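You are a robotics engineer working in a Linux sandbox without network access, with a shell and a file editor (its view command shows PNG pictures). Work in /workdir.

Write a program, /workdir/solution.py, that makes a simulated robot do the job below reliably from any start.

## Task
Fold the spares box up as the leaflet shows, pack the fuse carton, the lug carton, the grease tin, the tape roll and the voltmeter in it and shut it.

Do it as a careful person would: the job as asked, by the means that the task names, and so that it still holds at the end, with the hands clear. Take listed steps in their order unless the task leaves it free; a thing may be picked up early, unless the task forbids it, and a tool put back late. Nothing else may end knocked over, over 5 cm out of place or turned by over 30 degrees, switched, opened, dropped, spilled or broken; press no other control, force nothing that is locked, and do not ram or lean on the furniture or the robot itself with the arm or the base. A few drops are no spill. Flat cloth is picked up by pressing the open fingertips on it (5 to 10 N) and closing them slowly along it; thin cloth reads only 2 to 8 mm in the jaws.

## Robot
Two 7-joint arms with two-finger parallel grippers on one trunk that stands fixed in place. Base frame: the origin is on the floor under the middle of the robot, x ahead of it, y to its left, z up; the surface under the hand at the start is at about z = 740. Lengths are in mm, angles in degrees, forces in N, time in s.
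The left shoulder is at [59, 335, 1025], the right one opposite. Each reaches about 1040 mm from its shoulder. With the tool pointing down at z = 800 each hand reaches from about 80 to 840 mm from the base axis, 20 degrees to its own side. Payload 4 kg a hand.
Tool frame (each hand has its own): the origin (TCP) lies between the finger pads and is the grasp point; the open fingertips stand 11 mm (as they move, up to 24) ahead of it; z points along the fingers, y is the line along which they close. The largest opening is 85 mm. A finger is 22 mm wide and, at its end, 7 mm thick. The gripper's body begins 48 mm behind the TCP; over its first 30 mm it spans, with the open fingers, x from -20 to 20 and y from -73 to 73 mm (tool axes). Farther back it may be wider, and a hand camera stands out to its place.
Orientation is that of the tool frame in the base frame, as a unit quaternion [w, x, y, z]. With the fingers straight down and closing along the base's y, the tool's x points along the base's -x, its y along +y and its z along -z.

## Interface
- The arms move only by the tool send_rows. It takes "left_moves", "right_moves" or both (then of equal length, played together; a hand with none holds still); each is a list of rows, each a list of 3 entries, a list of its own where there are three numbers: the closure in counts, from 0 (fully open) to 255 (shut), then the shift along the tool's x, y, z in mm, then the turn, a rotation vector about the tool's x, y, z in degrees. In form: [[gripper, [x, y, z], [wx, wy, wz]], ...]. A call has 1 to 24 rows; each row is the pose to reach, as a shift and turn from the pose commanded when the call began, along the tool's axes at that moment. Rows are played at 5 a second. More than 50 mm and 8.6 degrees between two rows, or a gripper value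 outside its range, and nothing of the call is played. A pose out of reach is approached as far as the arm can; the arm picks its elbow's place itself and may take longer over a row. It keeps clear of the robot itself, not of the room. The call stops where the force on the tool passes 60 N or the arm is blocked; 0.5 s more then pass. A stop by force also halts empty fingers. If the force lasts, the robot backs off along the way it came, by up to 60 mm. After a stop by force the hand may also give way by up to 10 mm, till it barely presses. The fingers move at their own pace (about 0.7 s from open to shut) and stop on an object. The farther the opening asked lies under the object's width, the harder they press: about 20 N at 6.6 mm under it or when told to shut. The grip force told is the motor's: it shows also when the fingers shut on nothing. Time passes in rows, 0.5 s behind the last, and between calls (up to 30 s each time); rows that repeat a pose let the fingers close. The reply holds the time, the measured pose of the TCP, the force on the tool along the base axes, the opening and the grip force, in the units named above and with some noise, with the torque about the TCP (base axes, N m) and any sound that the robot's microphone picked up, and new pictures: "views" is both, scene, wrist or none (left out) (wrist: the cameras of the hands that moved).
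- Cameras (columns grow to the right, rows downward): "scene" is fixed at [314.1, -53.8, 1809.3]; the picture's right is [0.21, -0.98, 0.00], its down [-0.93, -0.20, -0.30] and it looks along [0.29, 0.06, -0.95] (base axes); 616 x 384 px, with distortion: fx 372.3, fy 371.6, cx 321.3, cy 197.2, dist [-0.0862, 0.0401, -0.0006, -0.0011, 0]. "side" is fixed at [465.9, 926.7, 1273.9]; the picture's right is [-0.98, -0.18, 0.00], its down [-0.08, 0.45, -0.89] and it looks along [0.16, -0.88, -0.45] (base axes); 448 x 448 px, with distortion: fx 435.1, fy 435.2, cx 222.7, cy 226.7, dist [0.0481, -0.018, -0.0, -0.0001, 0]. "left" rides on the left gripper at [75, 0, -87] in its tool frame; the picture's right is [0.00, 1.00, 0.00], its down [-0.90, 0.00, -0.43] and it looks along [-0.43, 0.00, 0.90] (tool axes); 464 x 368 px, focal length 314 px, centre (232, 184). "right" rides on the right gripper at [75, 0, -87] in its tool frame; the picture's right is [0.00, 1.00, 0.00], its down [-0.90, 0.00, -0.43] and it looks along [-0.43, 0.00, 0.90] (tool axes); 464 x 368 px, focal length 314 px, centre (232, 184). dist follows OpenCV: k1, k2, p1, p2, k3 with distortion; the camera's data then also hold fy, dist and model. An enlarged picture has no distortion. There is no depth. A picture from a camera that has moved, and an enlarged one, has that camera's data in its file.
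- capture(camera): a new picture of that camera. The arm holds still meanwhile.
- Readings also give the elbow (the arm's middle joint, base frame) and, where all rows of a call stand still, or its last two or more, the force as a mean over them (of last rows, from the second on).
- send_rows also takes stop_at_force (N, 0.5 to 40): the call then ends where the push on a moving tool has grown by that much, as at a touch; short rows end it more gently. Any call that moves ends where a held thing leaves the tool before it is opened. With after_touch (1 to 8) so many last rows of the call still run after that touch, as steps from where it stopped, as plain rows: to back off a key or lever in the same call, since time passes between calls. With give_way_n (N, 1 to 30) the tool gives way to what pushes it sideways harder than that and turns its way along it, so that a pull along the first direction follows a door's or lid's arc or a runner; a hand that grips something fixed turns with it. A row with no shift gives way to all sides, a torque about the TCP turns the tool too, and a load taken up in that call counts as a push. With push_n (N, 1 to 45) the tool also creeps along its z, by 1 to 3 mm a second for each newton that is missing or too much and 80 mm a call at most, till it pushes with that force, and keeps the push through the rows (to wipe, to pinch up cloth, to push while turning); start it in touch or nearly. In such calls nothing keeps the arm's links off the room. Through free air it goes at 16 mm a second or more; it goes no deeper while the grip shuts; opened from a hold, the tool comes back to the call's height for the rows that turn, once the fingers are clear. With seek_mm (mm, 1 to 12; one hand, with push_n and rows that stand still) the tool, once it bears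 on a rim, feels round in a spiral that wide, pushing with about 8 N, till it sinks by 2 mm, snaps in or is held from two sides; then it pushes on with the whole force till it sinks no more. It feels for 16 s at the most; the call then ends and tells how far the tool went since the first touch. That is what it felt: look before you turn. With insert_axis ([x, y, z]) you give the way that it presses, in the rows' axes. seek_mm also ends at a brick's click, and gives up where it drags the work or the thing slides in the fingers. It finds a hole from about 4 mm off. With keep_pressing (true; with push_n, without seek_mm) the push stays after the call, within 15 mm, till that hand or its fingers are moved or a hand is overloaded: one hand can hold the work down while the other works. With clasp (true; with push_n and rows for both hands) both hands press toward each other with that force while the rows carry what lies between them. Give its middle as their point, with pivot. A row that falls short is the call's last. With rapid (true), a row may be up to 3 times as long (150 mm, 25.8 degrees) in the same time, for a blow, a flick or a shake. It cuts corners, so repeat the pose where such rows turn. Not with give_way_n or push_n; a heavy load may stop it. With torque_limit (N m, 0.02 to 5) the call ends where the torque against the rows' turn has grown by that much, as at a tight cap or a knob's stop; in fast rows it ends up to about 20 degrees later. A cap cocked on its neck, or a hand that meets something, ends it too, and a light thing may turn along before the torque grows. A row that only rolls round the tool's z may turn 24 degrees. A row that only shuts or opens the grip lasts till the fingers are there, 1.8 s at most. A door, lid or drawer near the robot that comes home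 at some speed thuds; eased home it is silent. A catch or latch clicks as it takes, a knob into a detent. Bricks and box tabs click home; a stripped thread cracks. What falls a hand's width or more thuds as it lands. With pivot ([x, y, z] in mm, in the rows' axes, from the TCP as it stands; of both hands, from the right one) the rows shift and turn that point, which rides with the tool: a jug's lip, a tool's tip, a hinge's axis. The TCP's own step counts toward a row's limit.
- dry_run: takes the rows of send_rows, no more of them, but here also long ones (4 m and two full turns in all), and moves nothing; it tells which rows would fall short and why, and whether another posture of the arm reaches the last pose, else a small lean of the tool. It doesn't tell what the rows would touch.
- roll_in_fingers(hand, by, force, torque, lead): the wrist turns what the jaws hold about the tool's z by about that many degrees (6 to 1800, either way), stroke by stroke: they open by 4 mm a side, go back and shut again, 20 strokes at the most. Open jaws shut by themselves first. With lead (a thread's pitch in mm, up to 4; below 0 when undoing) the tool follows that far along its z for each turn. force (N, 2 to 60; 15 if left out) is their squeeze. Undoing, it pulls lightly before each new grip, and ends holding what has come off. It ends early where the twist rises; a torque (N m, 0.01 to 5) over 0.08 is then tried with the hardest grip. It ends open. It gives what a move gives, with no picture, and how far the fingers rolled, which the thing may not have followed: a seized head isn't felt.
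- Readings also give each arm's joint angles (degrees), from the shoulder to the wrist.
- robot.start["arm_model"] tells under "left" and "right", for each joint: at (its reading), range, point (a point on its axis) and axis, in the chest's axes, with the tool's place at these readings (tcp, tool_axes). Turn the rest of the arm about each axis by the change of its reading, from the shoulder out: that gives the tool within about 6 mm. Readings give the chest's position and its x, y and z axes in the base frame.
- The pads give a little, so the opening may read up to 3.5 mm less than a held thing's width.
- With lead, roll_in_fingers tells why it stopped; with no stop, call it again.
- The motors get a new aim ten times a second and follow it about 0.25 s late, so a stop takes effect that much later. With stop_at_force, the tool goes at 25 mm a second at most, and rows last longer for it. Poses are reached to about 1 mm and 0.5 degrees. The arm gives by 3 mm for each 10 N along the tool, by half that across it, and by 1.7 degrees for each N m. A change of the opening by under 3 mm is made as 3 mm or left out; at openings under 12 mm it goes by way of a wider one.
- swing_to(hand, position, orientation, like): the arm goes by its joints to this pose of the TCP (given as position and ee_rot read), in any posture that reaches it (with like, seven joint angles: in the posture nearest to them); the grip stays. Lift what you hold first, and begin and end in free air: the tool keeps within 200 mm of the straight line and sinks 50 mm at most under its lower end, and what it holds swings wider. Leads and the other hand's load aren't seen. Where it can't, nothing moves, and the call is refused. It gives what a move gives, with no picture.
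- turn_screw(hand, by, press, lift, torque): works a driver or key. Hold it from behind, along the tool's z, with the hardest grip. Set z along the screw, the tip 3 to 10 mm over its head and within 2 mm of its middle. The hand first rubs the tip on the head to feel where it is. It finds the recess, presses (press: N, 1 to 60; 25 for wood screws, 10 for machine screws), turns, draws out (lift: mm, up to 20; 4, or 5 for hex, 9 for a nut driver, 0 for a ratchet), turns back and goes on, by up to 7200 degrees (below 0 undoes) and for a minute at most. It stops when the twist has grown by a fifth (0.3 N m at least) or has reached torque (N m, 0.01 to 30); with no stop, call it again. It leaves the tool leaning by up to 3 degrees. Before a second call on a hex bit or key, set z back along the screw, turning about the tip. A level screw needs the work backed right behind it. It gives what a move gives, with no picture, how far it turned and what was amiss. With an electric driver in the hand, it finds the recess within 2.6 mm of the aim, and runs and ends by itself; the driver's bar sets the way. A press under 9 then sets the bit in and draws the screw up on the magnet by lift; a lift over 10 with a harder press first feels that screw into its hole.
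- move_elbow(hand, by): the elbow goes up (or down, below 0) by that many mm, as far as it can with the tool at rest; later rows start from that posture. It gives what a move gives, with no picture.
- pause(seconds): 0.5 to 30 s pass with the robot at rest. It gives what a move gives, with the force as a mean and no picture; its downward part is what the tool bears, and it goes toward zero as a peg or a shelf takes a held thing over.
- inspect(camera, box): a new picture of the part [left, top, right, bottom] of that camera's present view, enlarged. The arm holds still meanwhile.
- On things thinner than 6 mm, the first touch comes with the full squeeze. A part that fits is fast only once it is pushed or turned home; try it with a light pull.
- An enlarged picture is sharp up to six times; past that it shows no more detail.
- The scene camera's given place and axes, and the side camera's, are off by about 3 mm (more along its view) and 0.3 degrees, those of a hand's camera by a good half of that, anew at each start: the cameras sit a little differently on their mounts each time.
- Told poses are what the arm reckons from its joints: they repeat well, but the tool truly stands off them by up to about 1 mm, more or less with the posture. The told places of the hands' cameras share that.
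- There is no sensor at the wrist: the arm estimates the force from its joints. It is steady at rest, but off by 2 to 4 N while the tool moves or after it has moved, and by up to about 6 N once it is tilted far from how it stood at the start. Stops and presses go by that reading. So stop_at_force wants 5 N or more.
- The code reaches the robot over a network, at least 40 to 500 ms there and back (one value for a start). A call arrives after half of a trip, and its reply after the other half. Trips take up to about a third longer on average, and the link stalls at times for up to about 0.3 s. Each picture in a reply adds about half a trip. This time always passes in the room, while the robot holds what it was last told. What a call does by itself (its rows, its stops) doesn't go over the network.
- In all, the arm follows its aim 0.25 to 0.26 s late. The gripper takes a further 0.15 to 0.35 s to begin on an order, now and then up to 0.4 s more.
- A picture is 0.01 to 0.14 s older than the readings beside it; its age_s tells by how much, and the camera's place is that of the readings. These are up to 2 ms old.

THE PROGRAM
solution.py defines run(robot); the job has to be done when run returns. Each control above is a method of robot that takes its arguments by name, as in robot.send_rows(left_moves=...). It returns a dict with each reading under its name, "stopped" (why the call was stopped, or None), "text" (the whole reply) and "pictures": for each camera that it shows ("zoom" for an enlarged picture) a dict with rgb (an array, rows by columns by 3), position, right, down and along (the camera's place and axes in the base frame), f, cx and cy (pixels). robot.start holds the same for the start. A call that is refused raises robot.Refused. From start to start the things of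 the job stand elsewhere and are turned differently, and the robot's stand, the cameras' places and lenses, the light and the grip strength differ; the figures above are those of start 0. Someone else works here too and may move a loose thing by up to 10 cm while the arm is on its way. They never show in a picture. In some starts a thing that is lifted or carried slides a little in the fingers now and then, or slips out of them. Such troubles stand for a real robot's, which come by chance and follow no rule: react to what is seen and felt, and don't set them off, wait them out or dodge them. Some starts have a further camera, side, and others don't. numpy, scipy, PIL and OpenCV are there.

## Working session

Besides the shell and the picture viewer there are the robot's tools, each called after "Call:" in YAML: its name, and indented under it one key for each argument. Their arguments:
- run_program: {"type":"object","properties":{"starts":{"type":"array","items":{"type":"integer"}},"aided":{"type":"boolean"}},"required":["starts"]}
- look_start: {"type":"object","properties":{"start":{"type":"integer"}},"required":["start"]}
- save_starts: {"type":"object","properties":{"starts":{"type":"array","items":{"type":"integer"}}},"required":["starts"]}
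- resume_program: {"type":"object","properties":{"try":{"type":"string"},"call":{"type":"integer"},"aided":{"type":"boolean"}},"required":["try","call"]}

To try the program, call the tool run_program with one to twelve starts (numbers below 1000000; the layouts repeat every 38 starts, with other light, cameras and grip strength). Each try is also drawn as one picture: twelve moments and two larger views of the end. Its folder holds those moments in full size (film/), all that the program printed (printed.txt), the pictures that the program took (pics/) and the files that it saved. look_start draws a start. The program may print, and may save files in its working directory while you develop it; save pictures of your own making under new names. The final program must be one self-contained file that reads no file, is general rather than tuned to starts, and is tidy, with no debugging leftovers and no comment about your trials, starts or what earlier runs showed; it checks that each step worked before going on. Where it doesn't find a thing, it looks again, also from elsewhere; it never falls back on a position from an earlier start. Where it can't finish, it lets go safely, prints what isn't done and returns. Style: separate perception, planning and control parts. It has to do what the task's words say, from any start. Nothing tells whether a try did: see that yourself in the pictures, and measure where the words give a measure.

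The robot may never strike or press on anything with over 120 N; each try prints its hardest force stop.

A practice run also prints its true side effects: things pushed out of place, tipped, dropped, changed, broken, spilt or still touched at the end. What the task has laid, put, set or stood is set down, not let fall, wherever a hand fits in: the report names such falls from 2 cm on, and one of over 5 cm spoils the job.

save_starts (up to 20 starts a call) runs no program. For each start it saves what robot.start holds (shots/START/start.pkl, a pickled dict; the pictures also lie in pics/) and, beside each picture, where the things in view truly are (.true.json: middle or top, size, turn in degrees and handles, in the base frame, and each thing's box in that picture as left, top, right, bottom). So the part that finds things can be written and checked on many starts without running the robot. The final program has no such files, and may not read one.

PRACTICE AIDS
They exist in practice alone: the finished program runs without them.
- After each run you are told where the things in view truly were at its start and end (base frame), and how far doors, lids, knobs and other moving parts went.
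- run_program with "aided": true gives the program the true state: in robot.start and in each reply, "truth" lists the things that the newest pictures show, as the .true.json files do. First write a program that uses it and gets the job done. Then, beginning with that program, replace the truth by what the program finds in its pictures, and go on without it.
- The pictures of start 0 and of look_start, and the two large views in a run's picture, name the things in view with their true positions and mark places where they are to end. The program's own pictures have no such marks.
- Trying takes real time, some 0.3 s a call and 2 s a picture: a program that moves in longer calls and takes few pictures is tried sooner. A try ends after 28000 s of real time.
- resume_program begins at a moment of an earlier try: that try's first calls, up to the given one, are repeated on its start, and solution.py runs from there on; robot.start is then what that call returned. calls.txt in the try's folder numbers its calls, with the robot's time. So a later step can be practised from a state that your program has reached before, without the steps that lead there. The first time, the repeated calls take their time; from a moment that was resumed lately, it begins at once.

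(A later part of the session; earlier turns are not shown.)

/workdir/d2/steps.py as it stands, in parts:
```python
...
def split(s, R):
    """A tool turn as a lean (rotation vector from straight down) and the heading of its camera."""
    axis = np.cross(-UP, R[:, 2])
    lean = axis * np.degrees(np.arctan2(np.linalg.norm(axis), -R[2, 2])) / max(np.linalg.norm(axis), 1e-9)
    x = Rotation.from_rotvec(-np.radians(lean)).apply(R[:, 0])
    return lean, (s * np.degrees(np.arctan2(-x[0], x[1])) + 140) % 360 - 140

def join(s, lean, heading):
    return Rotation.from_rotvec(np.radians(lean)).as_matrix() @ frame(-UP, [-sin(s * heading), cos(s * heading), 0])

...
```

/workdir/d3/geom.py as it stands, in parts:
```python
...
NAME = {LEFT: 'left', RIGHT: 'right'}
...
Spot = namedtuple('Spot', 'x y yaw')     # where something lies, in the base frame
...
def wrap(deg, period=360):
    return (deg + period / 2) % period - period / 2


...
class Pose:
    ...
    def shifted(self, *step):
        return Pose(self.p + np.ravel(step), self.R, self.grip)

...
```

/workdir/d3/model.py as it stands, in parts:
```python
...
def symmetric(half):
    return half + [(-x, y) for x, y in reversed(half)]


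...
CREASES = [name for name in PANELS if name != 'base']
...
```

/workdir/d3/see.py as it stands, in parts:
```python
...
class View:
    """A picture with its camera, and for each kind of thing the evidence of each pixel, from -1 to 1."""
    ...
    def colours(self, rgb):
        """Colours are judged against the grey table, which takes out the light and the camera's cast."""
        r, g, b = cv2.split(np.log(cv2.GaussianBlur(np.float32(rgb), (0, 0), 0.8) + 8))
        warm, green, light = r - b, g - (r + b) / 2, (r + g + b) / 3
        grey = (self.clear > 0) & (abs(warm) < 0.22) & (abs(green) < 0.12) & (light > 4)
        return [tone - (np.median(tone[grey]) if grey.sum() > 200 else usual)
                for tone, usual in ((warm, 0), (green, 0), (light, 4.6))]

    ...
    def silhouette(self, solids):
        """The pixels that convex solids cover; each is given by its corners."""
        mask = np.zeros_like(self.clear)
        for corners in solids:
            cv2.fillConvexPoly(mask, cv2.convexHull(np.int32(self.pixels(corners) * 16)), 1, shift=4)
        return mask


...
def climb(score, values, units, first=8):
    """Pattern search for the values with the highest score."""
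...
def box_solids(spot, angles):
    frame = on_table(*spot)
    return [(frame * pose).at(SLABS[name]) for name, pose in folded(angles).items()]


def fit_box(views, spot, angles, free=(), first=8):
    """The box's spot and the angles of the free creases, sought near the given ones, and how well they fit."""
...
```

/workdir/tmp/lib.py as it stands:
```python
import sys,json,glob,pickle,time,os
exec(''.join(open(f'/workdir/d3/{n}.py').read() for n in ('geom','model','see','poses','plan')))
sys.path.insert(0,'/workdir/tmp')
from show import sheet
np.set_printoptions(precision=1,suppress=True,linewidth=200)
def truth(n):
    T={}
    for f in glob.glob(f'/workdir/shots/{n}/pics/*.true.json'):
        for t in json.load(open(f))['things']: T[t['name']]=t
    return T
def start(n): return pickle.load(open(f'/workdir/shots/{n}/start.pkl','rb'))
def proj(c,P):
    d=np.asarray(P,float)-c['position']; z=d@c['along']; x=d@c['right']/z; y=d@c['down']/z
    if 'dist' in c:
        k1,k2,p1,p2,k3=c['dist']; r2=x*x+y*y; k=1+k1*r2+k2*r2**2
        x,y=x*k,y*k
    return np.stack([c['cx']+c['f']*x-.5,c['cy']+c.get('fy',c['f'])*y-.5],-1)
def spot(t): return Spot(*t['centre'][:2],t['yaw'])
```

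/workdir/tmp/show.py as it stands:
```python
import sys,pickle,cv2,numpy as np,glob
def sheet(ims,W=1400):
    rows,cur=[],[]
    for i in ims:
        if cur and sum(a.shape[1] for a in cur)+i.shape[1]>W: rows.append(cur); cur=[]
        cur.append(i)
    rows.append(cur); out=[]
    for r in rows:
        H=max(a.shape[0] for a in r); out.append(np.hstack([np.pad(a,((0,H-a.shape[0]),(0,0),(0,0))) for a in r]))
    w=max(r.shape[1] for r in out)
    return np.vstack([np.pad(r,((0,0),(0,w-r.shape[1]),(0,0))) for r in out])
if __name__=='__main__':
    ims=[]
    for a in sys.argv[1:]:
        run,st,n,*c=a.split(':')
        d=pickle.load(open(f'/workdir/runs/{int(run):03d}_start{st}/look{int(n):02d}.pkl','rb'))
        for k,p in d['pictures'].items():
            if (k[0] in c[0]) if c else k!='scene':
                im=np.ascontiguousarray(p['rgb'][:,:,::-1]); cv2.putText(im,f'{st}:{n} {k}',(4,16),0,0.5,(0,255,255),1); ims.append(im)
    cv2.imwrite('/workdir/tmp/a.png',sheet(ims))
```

View /workdir/tmp/a.png

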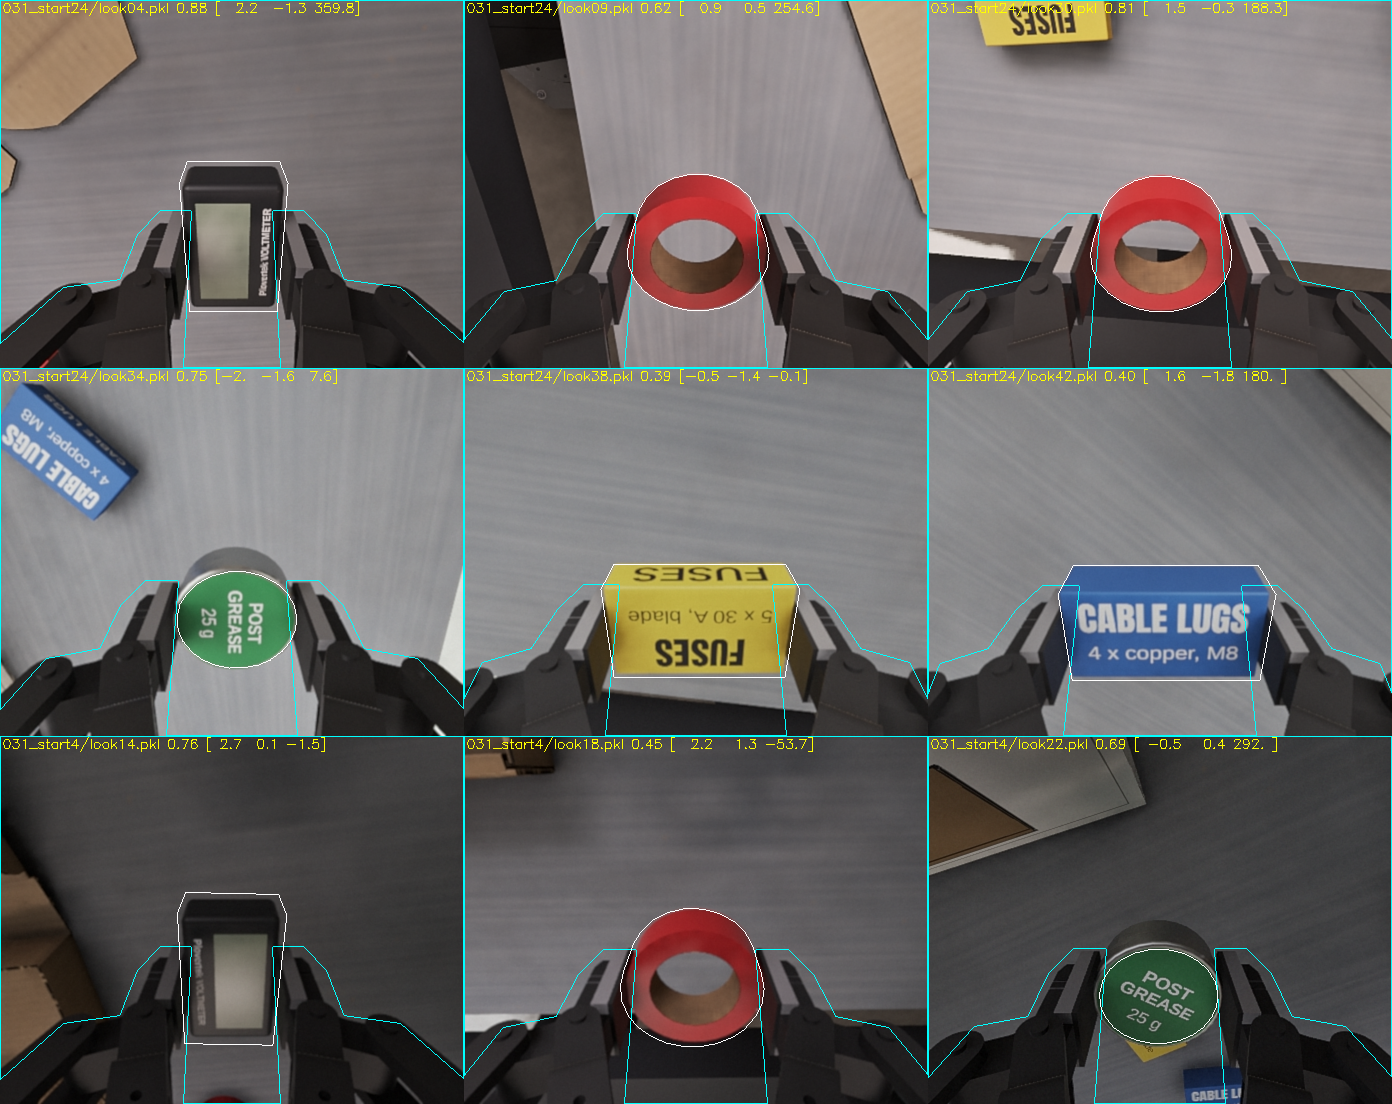

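```bash
cd /workdir; cat > tmp/e6.py <<'E'
exec(open('/workdir/tmp/lib.py').read())
short=lambda k:''.join(w[0] for w in k.split())
for f in sorted(glob.glob('/workdir/runs/03[01]*/look*.pkl')):
    d=pickle.load(open(f,'rb'))
    if d['kind']!='box': continue
    T=d['truth']; ts=spot(T['spares box']); ta={k[11:]:t['now'] for k,t in T.items() if 'now' in t}
    pa={k:round(v/5)*5 for k,v in d['prior']['angles'].items()}
    free=[k for k in CREASES if abs(ta[k]-pa[k])>7]
    if any('lid' in k for k in free): free=list(dict.fromkeys(free+['back wall']))
    V=[View(d['pictures'][c],d['hands'][s][2]) for s,c in NAME.items()]
    t0=time.process_time()
    ex={**pa,**{k:round(ta[k]/20)*20 for k in free}}
    p,a,q=fit_box(V,Spot(*d['prior']['box']),ex,free)
    print(f[14:-4],f'q{q:.2f}',np.round([p.x-ts.x,p.y-ts.y,wrap(p.yaw-ts.yaw)],1),' '.join(f'{short(k)}={ta[k]:.0f}/{a[k]:.0f}' for k in free),f'{time.process_time()-t0:.1f}s')
E
python tmp/e6.py
```

```text
030_start0/look09 q0.68 [-3.8  1.8 -0.5] ls=16/14 0.1s
030_start0/look10 q0.70 [-4.   1.8 -0.2] rs=15/10 0.1s
030_start0/look11 q0.68 [-4.5  1.2 -0.3] ls=84/85 lfe=-12/-14 lbe=-12/-12 rs=84/86 rfe=-12/-12 rbe=-12/-10 0.3s
030_start0/look12 q0.61 [-4.2  1.5 -0.4] lfe=88/92 lbe=88/81 0.2s
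030_start0/look13 q0.65 [-4.   1.5 -0.4] rfe=88/88 rbe=88/86 0.1sTraceback (most recent call last):
  File "/workdir/tmp/e6.py", line 8, in <module>
    free=[k for k in CREASES if abs(ta[k]-pa[k])>7]
                                    ~~^^^
KeyError: 'lid flap'
```

```bash
cd /workdir; sed -i 's/abs(ta\[k\]-pa\[k\])>7/abs(ta.get(k,0)-pa.get(k,0))>7/' tmp/e6.py; python tmp/e6.py
```

```text
030_start0/look09 q0.68 [-3.8  1.8 -0.5] ls=16/14 0.1s
030_start0/look10 q0.70 [-4.   1.8 -0.2] rs=15/10 0.1s
030_start0/look11 q0.68 [-4.5  1.2 -0.3] ls=84/85 lfe=-12/-14 lbe=-12/-12 rs=84/86 rfe=-12/-12 rbe=-12/-10 0.3s
030_start0/look12 q0.61 [-4.2  1.5 -0.4] lfe=88/92 lbe=88/81 0.2s
030_start0/look13 q0.65 [-4.   1.5 -0.4] rfe=88/88 rbe=88/86 0.1s
030_start4/look04 q0.61 [1.5 0.  0.4] ls=16/11 0.1s
030_start4/look05 q0.64 [ 0.5 -1.   0.4] rs=16/23 0.1s
030_start4/look06 q0.62 [1.8 1.  0. ] ls=84/88 lfe=-14/-12 lbe=-13/-14 rs=84/85 rfe=-14/-14 rbe=-14/-14 0.2s
030_start4/look07 q0.62 [1.  0.  0.4] ls=77/78 lfe=87/91 lbe=88/90 0.2s
030_start4/look08 q0.59 [ 0.5 -1.5  0.6] rfe=87/80 rbe=88/89 0.1s
031_start23/look22 q0.70 [0.8 1.  0.2] ls=17/11 0.1s
031_start23/look23 q0.72 [0.5 0.  0.6] rs=16/8 0.1s
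031_start23/look24 q0.67 [1.2 1.  0.4] ls=84/86 lfe=-12/-12 lbe=-12/-13 rs=85/85 rfe=-16/-17 rbe=-16/-16 0.3s
031_start23/look25 q0.61 [1.5 1.2 0.2] lfe=89/88 lbe=86/86 0.1s
031_start23/look26 q0.65 [2.  0.  0.4] rfe=86/83 rbe=87/90 0.1s
031_start23/look27 q0.57 [-1.2  3.  -0.2] fw=51/56 wt=44/61 iw=60/50 0.2s
031_start24/look16 q0.64 [-1.2  0.5 -0.4] ls=15/12 0.1s
031_start24/look17 q0.65 [-1.8 -1.  -0.4] rs=16/10 0.1s
031_start24/look18 q0.67 [-1.8  1.  -0.4] ls=84/86 lfe=-12/-11 lbe=-12/-11 rs=85/86 rfe=-16/-16 rbe=-16/-15 0.2s
031_start24/look19 q0.68 [-2.   1.  -0.4] ls=77/80 lfe=87/94 lbe=87/82 0.1s
031_start24/look20 q0.63 [-1.5 -0.5 -0.2] rs=78/81 rfe=87/85 rbe=86/90 0.2s
031_start24/look21 q0.75 [-3.  0.  0.] fw=89/93 wt=81/80 iw=98/100 ls=89/90 rs=89/90 0.2s
031_start24/look22 q0.74 [-1.8  0.2 -0.6] bw=20/20 lf=59/62 0.1s
031_start24/look23 q0.77 [-1.   0.2 -0.2] llw=87/86 bw=16/15 0.2s
031_start24/look24 q0.75 [-1.   0.8 -0.8] rlw=86/88 bw=16/14 0.2s
031_start24/look45 q0.72 [-1.   0.  -0.6]  0.1s
031_start24/look46 q0.25 [ -0.2 -12.   -1.9] l=56/-14 bw=16/120 0.3s
031_start24/look47 q0.73 [-2.   0.8 -0.8] bw=89/86 l=93/100 lf=87/80 0.2s
031_start33/look11 q0.70 [0.5 1.5 0.2] ls=16/9 0.1s
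031_start33/look12 q0.71 [ 0.5 -0.2  0.2] rs=15/8 0.1s
031_start33/look13 q0.70 [1.5 1.  0.2] ls=84/86 lfe=-12/-12 lbe=-12/-14 rs=84/87 rfe=-14/-15 rbe=-14/-15 0.3s
031_start33/look14 q0.65 [ 1.   1.  -0.1] lfe=88/86 lbe=88/90 0.1s
031_start33/look15 q0.70 [1.5 0.8 0.2] rs=78/78 rfe=88/88 rbe=87/90 0.2s
031_start4/look04 q0.63 [ 0.8 -1.   0. ] ls=16/12 0.1s
031_start4/look05 q0.65 [1. 0. 0.] rs=16/22 0.1s
031_start4/look06 q0.63 [ 1.2 -1.   0.1] ls=84/84 lfe=-14/-14 lbe=-14/-15 rs=84/87 rfe=-12/-10 rbe=-12/-12 0.2s
031_start4/look07 q0.59 [1.5 0.5 0.1] lfe=88/89 lbe=88/91 0.2s
031_start4/look08 q0.64 [ 0.8 -0.5  0. ] rs=78/80 rfe=87/80 rbe=89/90 0.2s
031_start4/look09 q0.66 [ 0. -2.  0.] fw=89/90 wt=83/80 iw=96/100 ls=89/91 rs=89/89 0.2s
031_start4/look10 q0.58 [ 0.   0.  -0.4] bw=19/20 lf=59/62 0.1s
031_start4/look11 q0.61 [-1.5  0.   0.2] llw=91/95 bw=16/16 0.1s
031_start4/look12 q0.60 [ 1.2 -0.5 -0.4] rlw=85/86 bw=15/15 0.2s
031_start4/look33 q0.68 [ 0.  -2.  -0.1]  0.0s
031_start4/look34 q0.39 [1.  9.2 0. ] wt=94/-17 iw=85/15 l=57/-12 bw=15/120 0.4s
031_start4/look35 q0.73 [ 0.  -1.  -0.1] bw=87/87 l=95/100 lf=84/80 0.2s
031_start7/look09 q0.58 [ 0.2 -1.   0.3] ls=16/9 0.1s
031_start7/look10 q0.59 [ 0.5 -1.5  0.2] rs=15/10 0.1s
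031_start7/look11 q0.61 [-0.2 -0.5  0. ] ls=84/87 lfe=-12/-11 lbe=-12/-12 rs=84/86 rfe=-12/-14 rbe=-12/-11 0.3s
031_start7/look12 q0.56 [0.5 0.  0. ] lfe=87/86 lbe=88/92 0.1s
031_start7/look13 q0.55 [-0.2 -3.   0.4] rfe=88/90 rbe=87/84 0.2s
```

```bash
cd /workdir; cat > tmp/e7.py <<'E'
exec(open('/workdir/tmp/lib.py').read())
ims=[]
for f in ['030_start0/look11','030_start4/look06','031_start23/look24','031_start24/look18','031_start33/look13','031_start7/look11']:
    d=pickle.load(open(f'/workdir/runs/{f}.pkl','rb'))
    for c in ('left','right'):
        im=cv2.resize(d['pictures'][c]['rgb'][190:300,176:288,::-1],None,fx=3,fy=3,interpolation=cv2.INTER_NEAREST)
        im=np.uint8(255*(im/255)**0.7)
        cv2.line(im,(168,0),(168,30),(0,255,255)); cv2.putText(im,f[4:]+c[0],(2,12),0,0.45,(0,255,255),1); ims.append(im)
cv2.imwrite('/workdir/tmp/a.png',sheet(ims))
E
python tmp/e7.py
```

```text
(no output)
```

View /workdir/tmp/a.png

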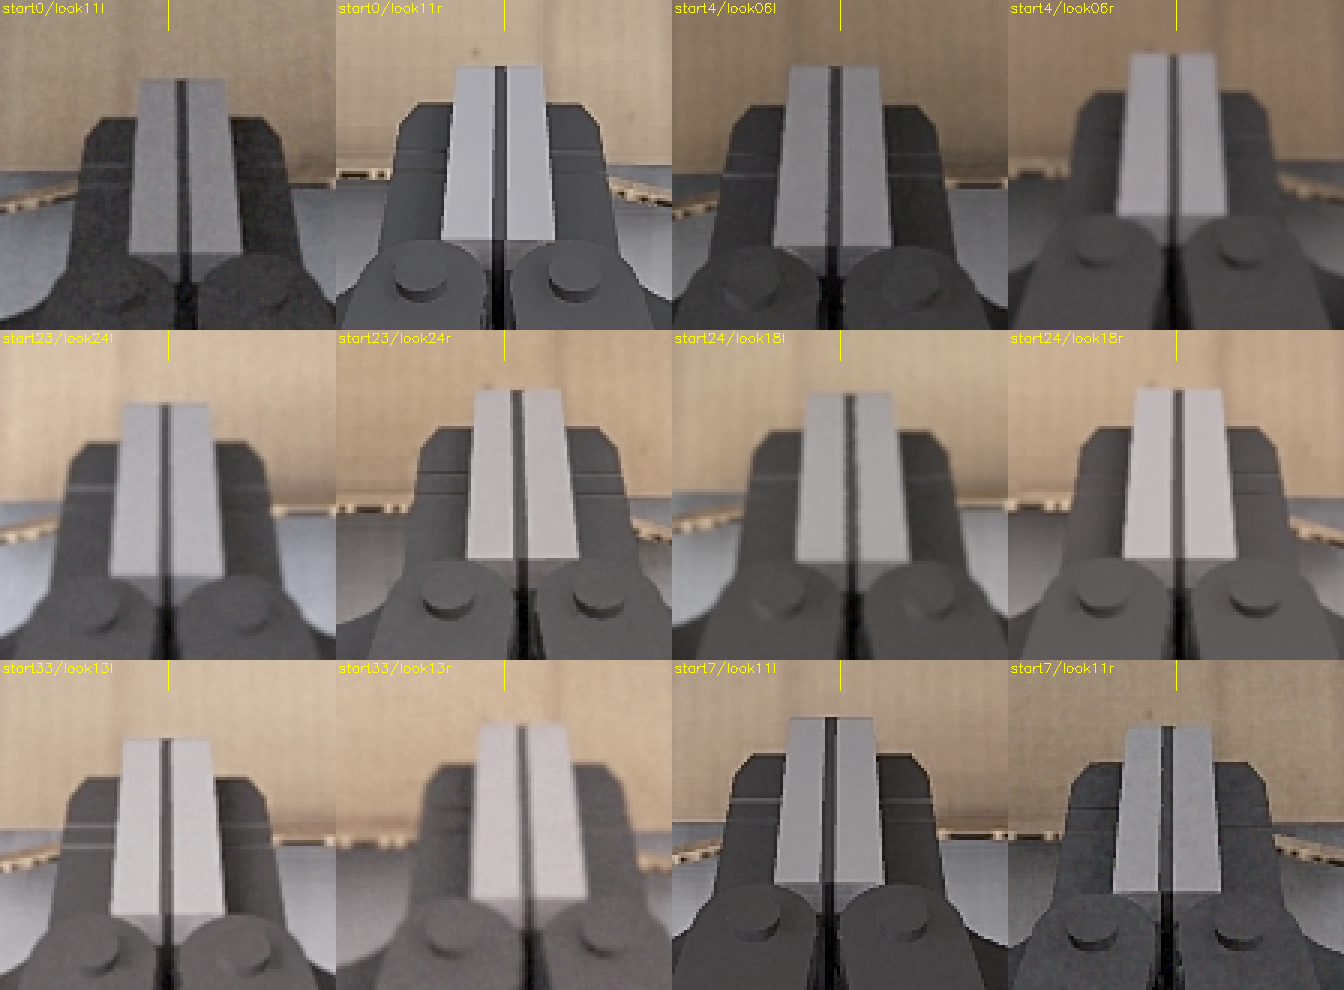

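```bash
cd /workdir; cat > tmp/e8.py <<'E'
exec(open('/workdir/tmp/lib.py').read())
TIPS=np.array(symmetric([(38,76),(33,47),(26.5,40.5),(15.3,40.5),(14.3,28)]))
def tips(v):
    e=v.raw
    def sc(s):
        m=np.zeros((8*120,8*120),np.uint8); cv2.fillPoly(m,[np.int32(np.rint((TIPS+s+(60,0))*8-0.5))],1)
        m=cv2.resize(np.float32(m),(120,120),interpolation=cv2.INTER_AREA)
        return -(m*e[184:304,172:292])[:56].sum()
    return climb(sc,[0,0],[1,1],4)
for run in sorted(glob.glob('/workdir/runs/03[01]*')):
    rows=[]
    for f in sorted(glob.glob(run+'/look*.pkl')):
        d=pickle.load(open(f,'rb'))
        if d['kind']!='box': continue
        T=d['truth']; ts=spot(T['spares box']); ta={k[11:]:t['now'] for k,t in T.items() if 'now' in t}
        if ta.get('lid',0)>30: continue
        V=[View(d['pictures'][c],d['hands'][s][2]) for s,c in NAME.items()]
        for v,c in zip(V,NAME.values()): v.raw=View(d['pictures'][c]).evidence['card']
        sh=[tips(v) for v in V]; out=[*sh[0],*sh[1]]
        for cal in (0,1):
            if cal:
                for v,s in zip(V,sh): v.camera=v.camera.shifted(-v.camera.R[:,:2]@s*125/v.f)
            for vs in ([V[0]],[V[1]],V):
                p,a,q=fit_box(vs,ts,ta); out+=[p.x-ts.x,p.y-ts.y]
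            out+=[q*10]
        rows.append(out)
    if rows:
        m=np.median(rows,0); print(run[14:],len(rows),'shift',m[:4],np.std(rows,0)[:4],'raw',m[4:11],'cal',m[11:])
E
python tmp/e8.py
```

```text
030_start0 5 shift [ 4.8  6.5 -1.5  1. ] [0.  0.2 0.  0.2] raw [-7.   2.  -3.   1.5 -3.8  1.5  6.5] cal [-4.5 -0.5 -2.5  1.8 -3.   1.   6.7]
030_start4 5 shift [-2.   1.5 -1.  -2.5] [0.1 0.4 0.1 0.2] raw [ 1.2 -0.8 -0.8  1.5  1.  -0.5  6.1] cal [ 0.2 -1.2 -0.5  0.8  0.2 -1.   6. ]
031_start23 6 shift [-0.5  4.5  4.8 -1. ] [0.1 0.2 0.1 0.2] raw [-0.1  1.8  1.9 -0.4  1.1  0.4  6.4] cal [-0.5  0.  -0.1 -1.  -0.4 -0.8  6.7]
031_start24 10 shift [ 3.5  0.8  1.  -1. ] [0.4 0.6 0.2 0.4] raw [-3.2 -0.1 -0.1  0.8 -1.5  0.5  6.5] cal [-1.9 -0.5 -0.5  0.1 -1.5  0.   6.6]
031_start33 5 shift [-0.2  5.5  6.5  0.5] [0.1 0.  0.  0. ] raw [ 0.5  1.5  1.2 -0.2  1.   0.2  6.7] cal [ 0.2 -1.  -1.5 -0.2 -1.  -0.2  7. ]
031_start4 10 shift [-2.   1.5 -1.  -2.5] [0.2 0.7 0.4 0.8] raw [ 1.2 -1.  -1.2  0.8  1.  -1.   6.2] cal [ 0.5 -1.8 -1.  -0.5  0.4 -1.6  6.1]
031_start7 5 shift [-3.  -1.5 -2.5  1. ] [0.1 0.2 0.1 0.2] raw [ 1.8 -1.8 -2.8 -0.2  0.  -1.8  5.2] cal [ 0.2 -1.  -1.5  0.5  0.  -0.5  5.3]
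```

```bash
cd /workdir; cat > tmp/ov.py <<'E'
exec(open('/workdir/tmp/lib.py').read())
ims=[]
for a in sys.argv[1:]:
    run,st,n=a.split(':'); d=pickle.load(open(f'/workdir/runs/{int(run):03d}_start{st}/look{int(n):02d}.pkl','rb'))
    T=d['truth']; ts=spot(T['spares box']); ta={k[11:]:t['now'] for k,t in T.items() if 'now' in t}
    for s,c in NAME.items():
        p=d['pictures'][c]; v=View(p,d['hands'][s][2])
        m=v.silhouette(box_solids(ts,ta)); im=np.ascontiguousarray(p['rgb'][:,:,::-1])
        e=v.evidence['card']; im2=im.copy(); im2[(e>0)&(m==0)]=(0,0,255); im2[(e<0)&(m==1)]=(255,0,0)
        ims+=[cv2.resize(im2,None,fx=1.5,fy=1.5,interpolation=cv2.INTER_NEAREST)]
cv2.imwrite('/workdir/tmp/a.png',sheet(ims))
E
python tmp/ov.py 30:0:11 31:7:11
```

```text
(no output)
```

View /workdir/tmp/a.png

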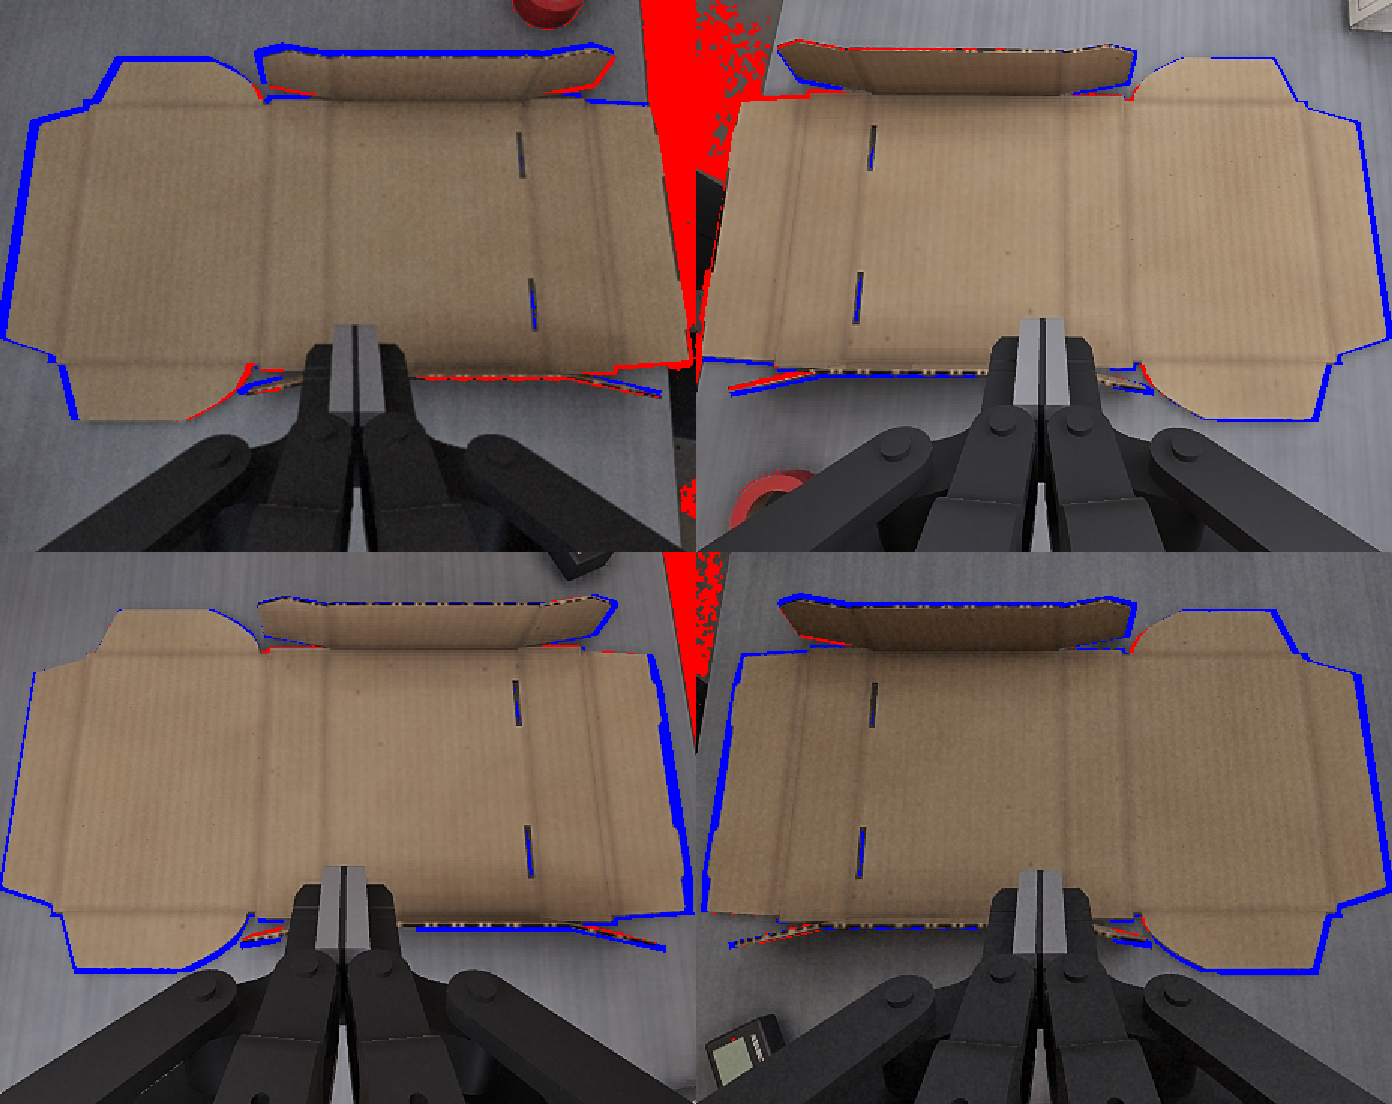

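```bash
cd /workdir; cat > tmp/e9.py <<'E'
exec(open('/workdir/tmp/lib.py').read())
TIPS=np.array(symmetric([(38,76),(33,47),(26.5,40.5),(15.3,40.5),(14.3,28)]))
def tips(e):
    def sc(s):
        m=np.zeros((8*120,8*120),np.uint8); cv2.fillPoly(m,[np.int32(np.rint((TIPS+s+(60,0))*8-0.5))],1)
        m=cv2.resize(np.float32(m),(120,120),interpolation=cv2.INTER_AREA)
        return -(m*e[184:304,172:292])[:56].sum()
    return climb(sc,[0,0],[1,1],4)
L=[]
for run in sorted(glob.glob('/workdir/runs/03[01]*')):
    for f in sorted(glob.glob(run+'/look*.pkl')):
        d=pickle.load(open(f,'rb'))
        if d['kind']!='box': continue
        T=d['truth']; ts=spot(T['spares box']); ta={k[11:]:t['now'] for k,t in T.items() if 'now' in t}
        if 30<ta.get('lid',0)<80: continue
        V=[View(d['pictures'][c],d['hands'][s][2]) for s,c in NAME.items()]
        for v,c in zip(V,NAME.values()):
            s=tips(View(d['pictures'][c]).evidence['card'])-(0.8,1.3); v.raw=v.camera; v.cal=v.camera.shifted(-v.camera.R[:,:2]@s*125/v.f)
            v.warm,v.green,_=v.colours(d['pictures'][c]['rgb']); v.card=v.evidence['card']
        L.append((run[14:],ts,ta,V))
def trial(name,fn,cal=True):
    R={}
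    for run,ts,ta,V in L:
        for v in V: v.evidence['card']=np.float32(fn(v)*v.clear); v.camera=v.cal if cal else v.raw
        p,a,q=fit_box(V,Spot(ts.x+4,ts.y-3,ts.yaw+1),ta); R.setdefault(run,[]).append([p.x-ts.x,p.y-ts.y,wrap(p.yaw-ts.yaw)])
    A=np.vstack(list(R.values())); print(name,'rms',np.round(np.sqrt((A**2).mean(0)),2).tolist(),'max',abs(A).max(0),'within',np.round(np.mean([np.std(r,0) for r in R.values()],0),2).tolist(),[np.mean(r,0)[:2].round(1).tolist() for r in R.values()])
def dog(v,s=4):
    w=np.float32(np.clip(v.warm,0,0.45)*(abs(v.green-0.03)<0.15)); c=np.float32(v.clear)
    return np.clip((w-cv2.GaussianBlur(w*c,(0,0),s)/(cv2.GaussianBlur(c,(0,0),s)+1e-3))/0.08,-1,1)
k3=np.ones((3,3),np.uint8); cross=cv2.getStructuringElement(cv2.MORPH_CROSS,(3,3))
trial('raw',lambda v:v.card,False)
trial('cal',lambda v:v.card)
trial('cal dil',lambda v:cv2.dilate(v.card,k3))
trial('dog raw',lambda v:0.3*v.card+0.7*dog(v),False)
trial('dog',lambda v:0.3*v.card+0.7*dog(v))
trial('dog dil',lambda v:cv2.dilate(0.3*v.card+0.7*dog(v),k3))
trial('dog cross',lambda v:cv2.dilate(0.3*v.card+0.7*dog(v),cross))
trial('dog6 cross',lambda v:cv2.dilate(0.3*v.card+0.7*dog(v,7),cross))
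trial('dog dil blur',lambda v:cv2.GaussianBlur(cv2.dilate(0.3*v.card+0.7*dog(v,6),k3),(0,0),2))
E
python tmp/e9.py
```

```text
raw rms [1.64, 0.96, 0.38] max [4. 2. 1.] within [0.47, 0.43, 0.12] [[-3.8, 1.6], [1.2, -0.4], [1.2, 0.5], [-1.3, 0.2], [1.1, 0.2], [0.7, -0.9], [0.1, -1.4]]
cal rms [2.76, 1.01, 0.32] max [12.8  3.   0.6] within [1.28, 0.57, 0.11] [[-2.8, 0.9], [0.1, -0.8], [-0.2, -0.6], [-2.0, -0.2], [-0.8, -0.6], [-1.2, -1.2], [-0.6, -0.8]]
cal dil rms [2.66, 1.21, 0.36] max [12.   5.   0.6] within [1.22, 0.6, 0.14] [[-2.6, 0.6], [0.1, -1.1], [-0.2, -0.6], [-2.0, -0.3], [-0.5, -0.6], [-1.0, -1.5], [-0.1, -0.6]]
dog raw rms [1.61, 1.01, 0.35] max [4.  2.5 0.6] within [0.53, 0.5, 0.1] [[-3.4, 1.6], [1.2, -0.4], [1.3, 0.5], [-1.5, 0.2], [0.6, 0.4], [0.8, -1.0], [0.2, -1.2]]
dog rms [2.92, 1.74, 0.31] max [13.2  7.5  0.6] within [1.3, 1.01, 0.11] [[-2.2, 0.8], [-0.2, -0.8], [-0.3, -0.5], [-2.3, 0.7], [-1.2, -0.6], [-1.5, -0.5], [-1.8, -0.8]]
dog dil rms [2.69, 1.97, 0.34] max [12.2  9.5  0.6] within [1.23, 1.05, 0.14] [[-2.0, 0.8], [-0.1, -1.2], [-0.3, -0.6], [-2.0, 0.8], [-0.8, -0.6], [-1.1, -0.4], [-0.9, -0.6]]
dog cross rms [2.68, 1.98, 0.33] max [12.2  9.5  0.6] within [1.2, 1.03, 0.15] [[-1.9, 0.8], [-0.0, -1.1], [-0.3, -0.6], [-2.1, 0.8], [-0.8, -0.6], [-1.1, -0.5], [-1.1, -0.6]]
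dog6 cross rms [2.55, 1.82, 0.36] max [12.2  8.   1. ] within [1.18, 0.97, 0.14] [[-2.0, 0.8], [-0.0, -1.1], [-0.2, -0.5], [-1.9, -0.7], [-0.8, -0.6], [-1.0, -0.5], [-0.2, -0.6]]
dog dil blur rms [2.68, 1.63, 0.35] max [12.5  7.5  0.9] within [1.2, 0.91, 0.11] [[-2.2, 0.6], [-0.2, -0.8], [-0.2, -0.4], [-2.0, -0.6], [-0.6, -0.6], [-1.5, -0.7], [0.2, -0.6]]
```

```bash
cd /workdir; python - <<'E'
s=open('tmp/e9.py').read()
s=s.replace("s=tips(View(d['pictures'][c]).evidence['card'])-(0.8,1.3);","s=C.setdefault((run,c),tips(View(d['pictures'][c]).evidence['card'])-(0.8,1.3));").replace("L=[]","L=[]; C={}")
open('tmp/e9.py','w').write(s)
E
python tmp/e9.py
```

```text
raw rms [1.64, 0.96, 0.38] max [4. 2. 1.] within [0.47, 0.43, 0.12] [[-3.8, 1.6], [1.2, -0.4], [1.2, 0.5], [-1.3, 0.2], [1.1, 0.2], [0.7, -0.9], [0.1, -1.4]]
cal rms [1.16, 0.93, 0.36] max [3.2 2.  0.7] within [0.49, 0.46, 0.13] [[-2.8, 1.0], [0.1, -1.0], [-0.1, -0.7], [-0.8, -0.0], [-0.7, -0.6], [-0.1, -1.2], [-0.3, -0.6]]
cal dil rms [1.06, 0.98, 0.38] max [3.  2.2 0.8] within [0.43, 0.42, 0.15] [[-2.6, 0.6], [0.2, -1.0], [-0.1, -0.4], [-0.8, 0.0], [-0.4, -0.6], [0.1, -1.5], [-0.2, -0.6]]
dog raw rms [1.61, 1.01, 0.35] max [4.  2.5 0.6] within [0.53, 0.5, 0.1] [[-3.4, 1.6], [1.2, -0.4], [1.3, 0.5], [-1.5, 0.2], [0.6, 0.4], [0.8, -1.0], [0.2, -1.2]]
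dog rms [1.35, 0.95, 0.34] max [2.5 2.2 0.7] within [0.5, 0.47, 0.13] [[-2.2, 0.9], [-0.2, -1.0], [-0.2, -0.6], [-1.2, -0.2], [-1.2, -0.6], [-0.3, -1.2], [-2.0, -0.6]]
dog dil rms [1.06, 0.98, 0.39] max [2.  2.8 0.8] within [0.48, 0.44, 0.14] [[-2.0, 0.7], [-0.2, -1.2], [-0.2, -0.5], [-1.0, 0.1], [-0.8, -0.6], [0.0, -1.3], [-0.8, -0.6]]
dog cross rms [1.01, 0.92, 0.38] max [2.  2.2 0.8] within [0.44, 0.41, 0.15] [[-1.9, 0.7], [0.0, -1.0], [-0.1, -0.5], [-1.0, 0.1], [-0.8, -0.6], [0.2, -1.3], [-1.0, -0.6]]
dog6 cross rms [0.91, 0.9, 0.37] max [2.  2.2 0.8] within [0.39, 0.41, 0.14] [[-2.0, 0.7], [0.0, -1.0], [0.0, -0.5], [-0.9, 0.1], [-0.7, -0.6], [0.3, -1.2], [-0.2, -0.6]]
dog dil blur rms [0.95, 0.88, 0.37] max [2.5 2.  0.8] within [0.36, 0.38, 0.11] [[-2.2, 0.6], [-0.2, -1.0], [0.0, -0.3], [-0.9, 0.1], [-0.6, -0.6], [-0.1, -1.4], [0.2, -0.4]]
```

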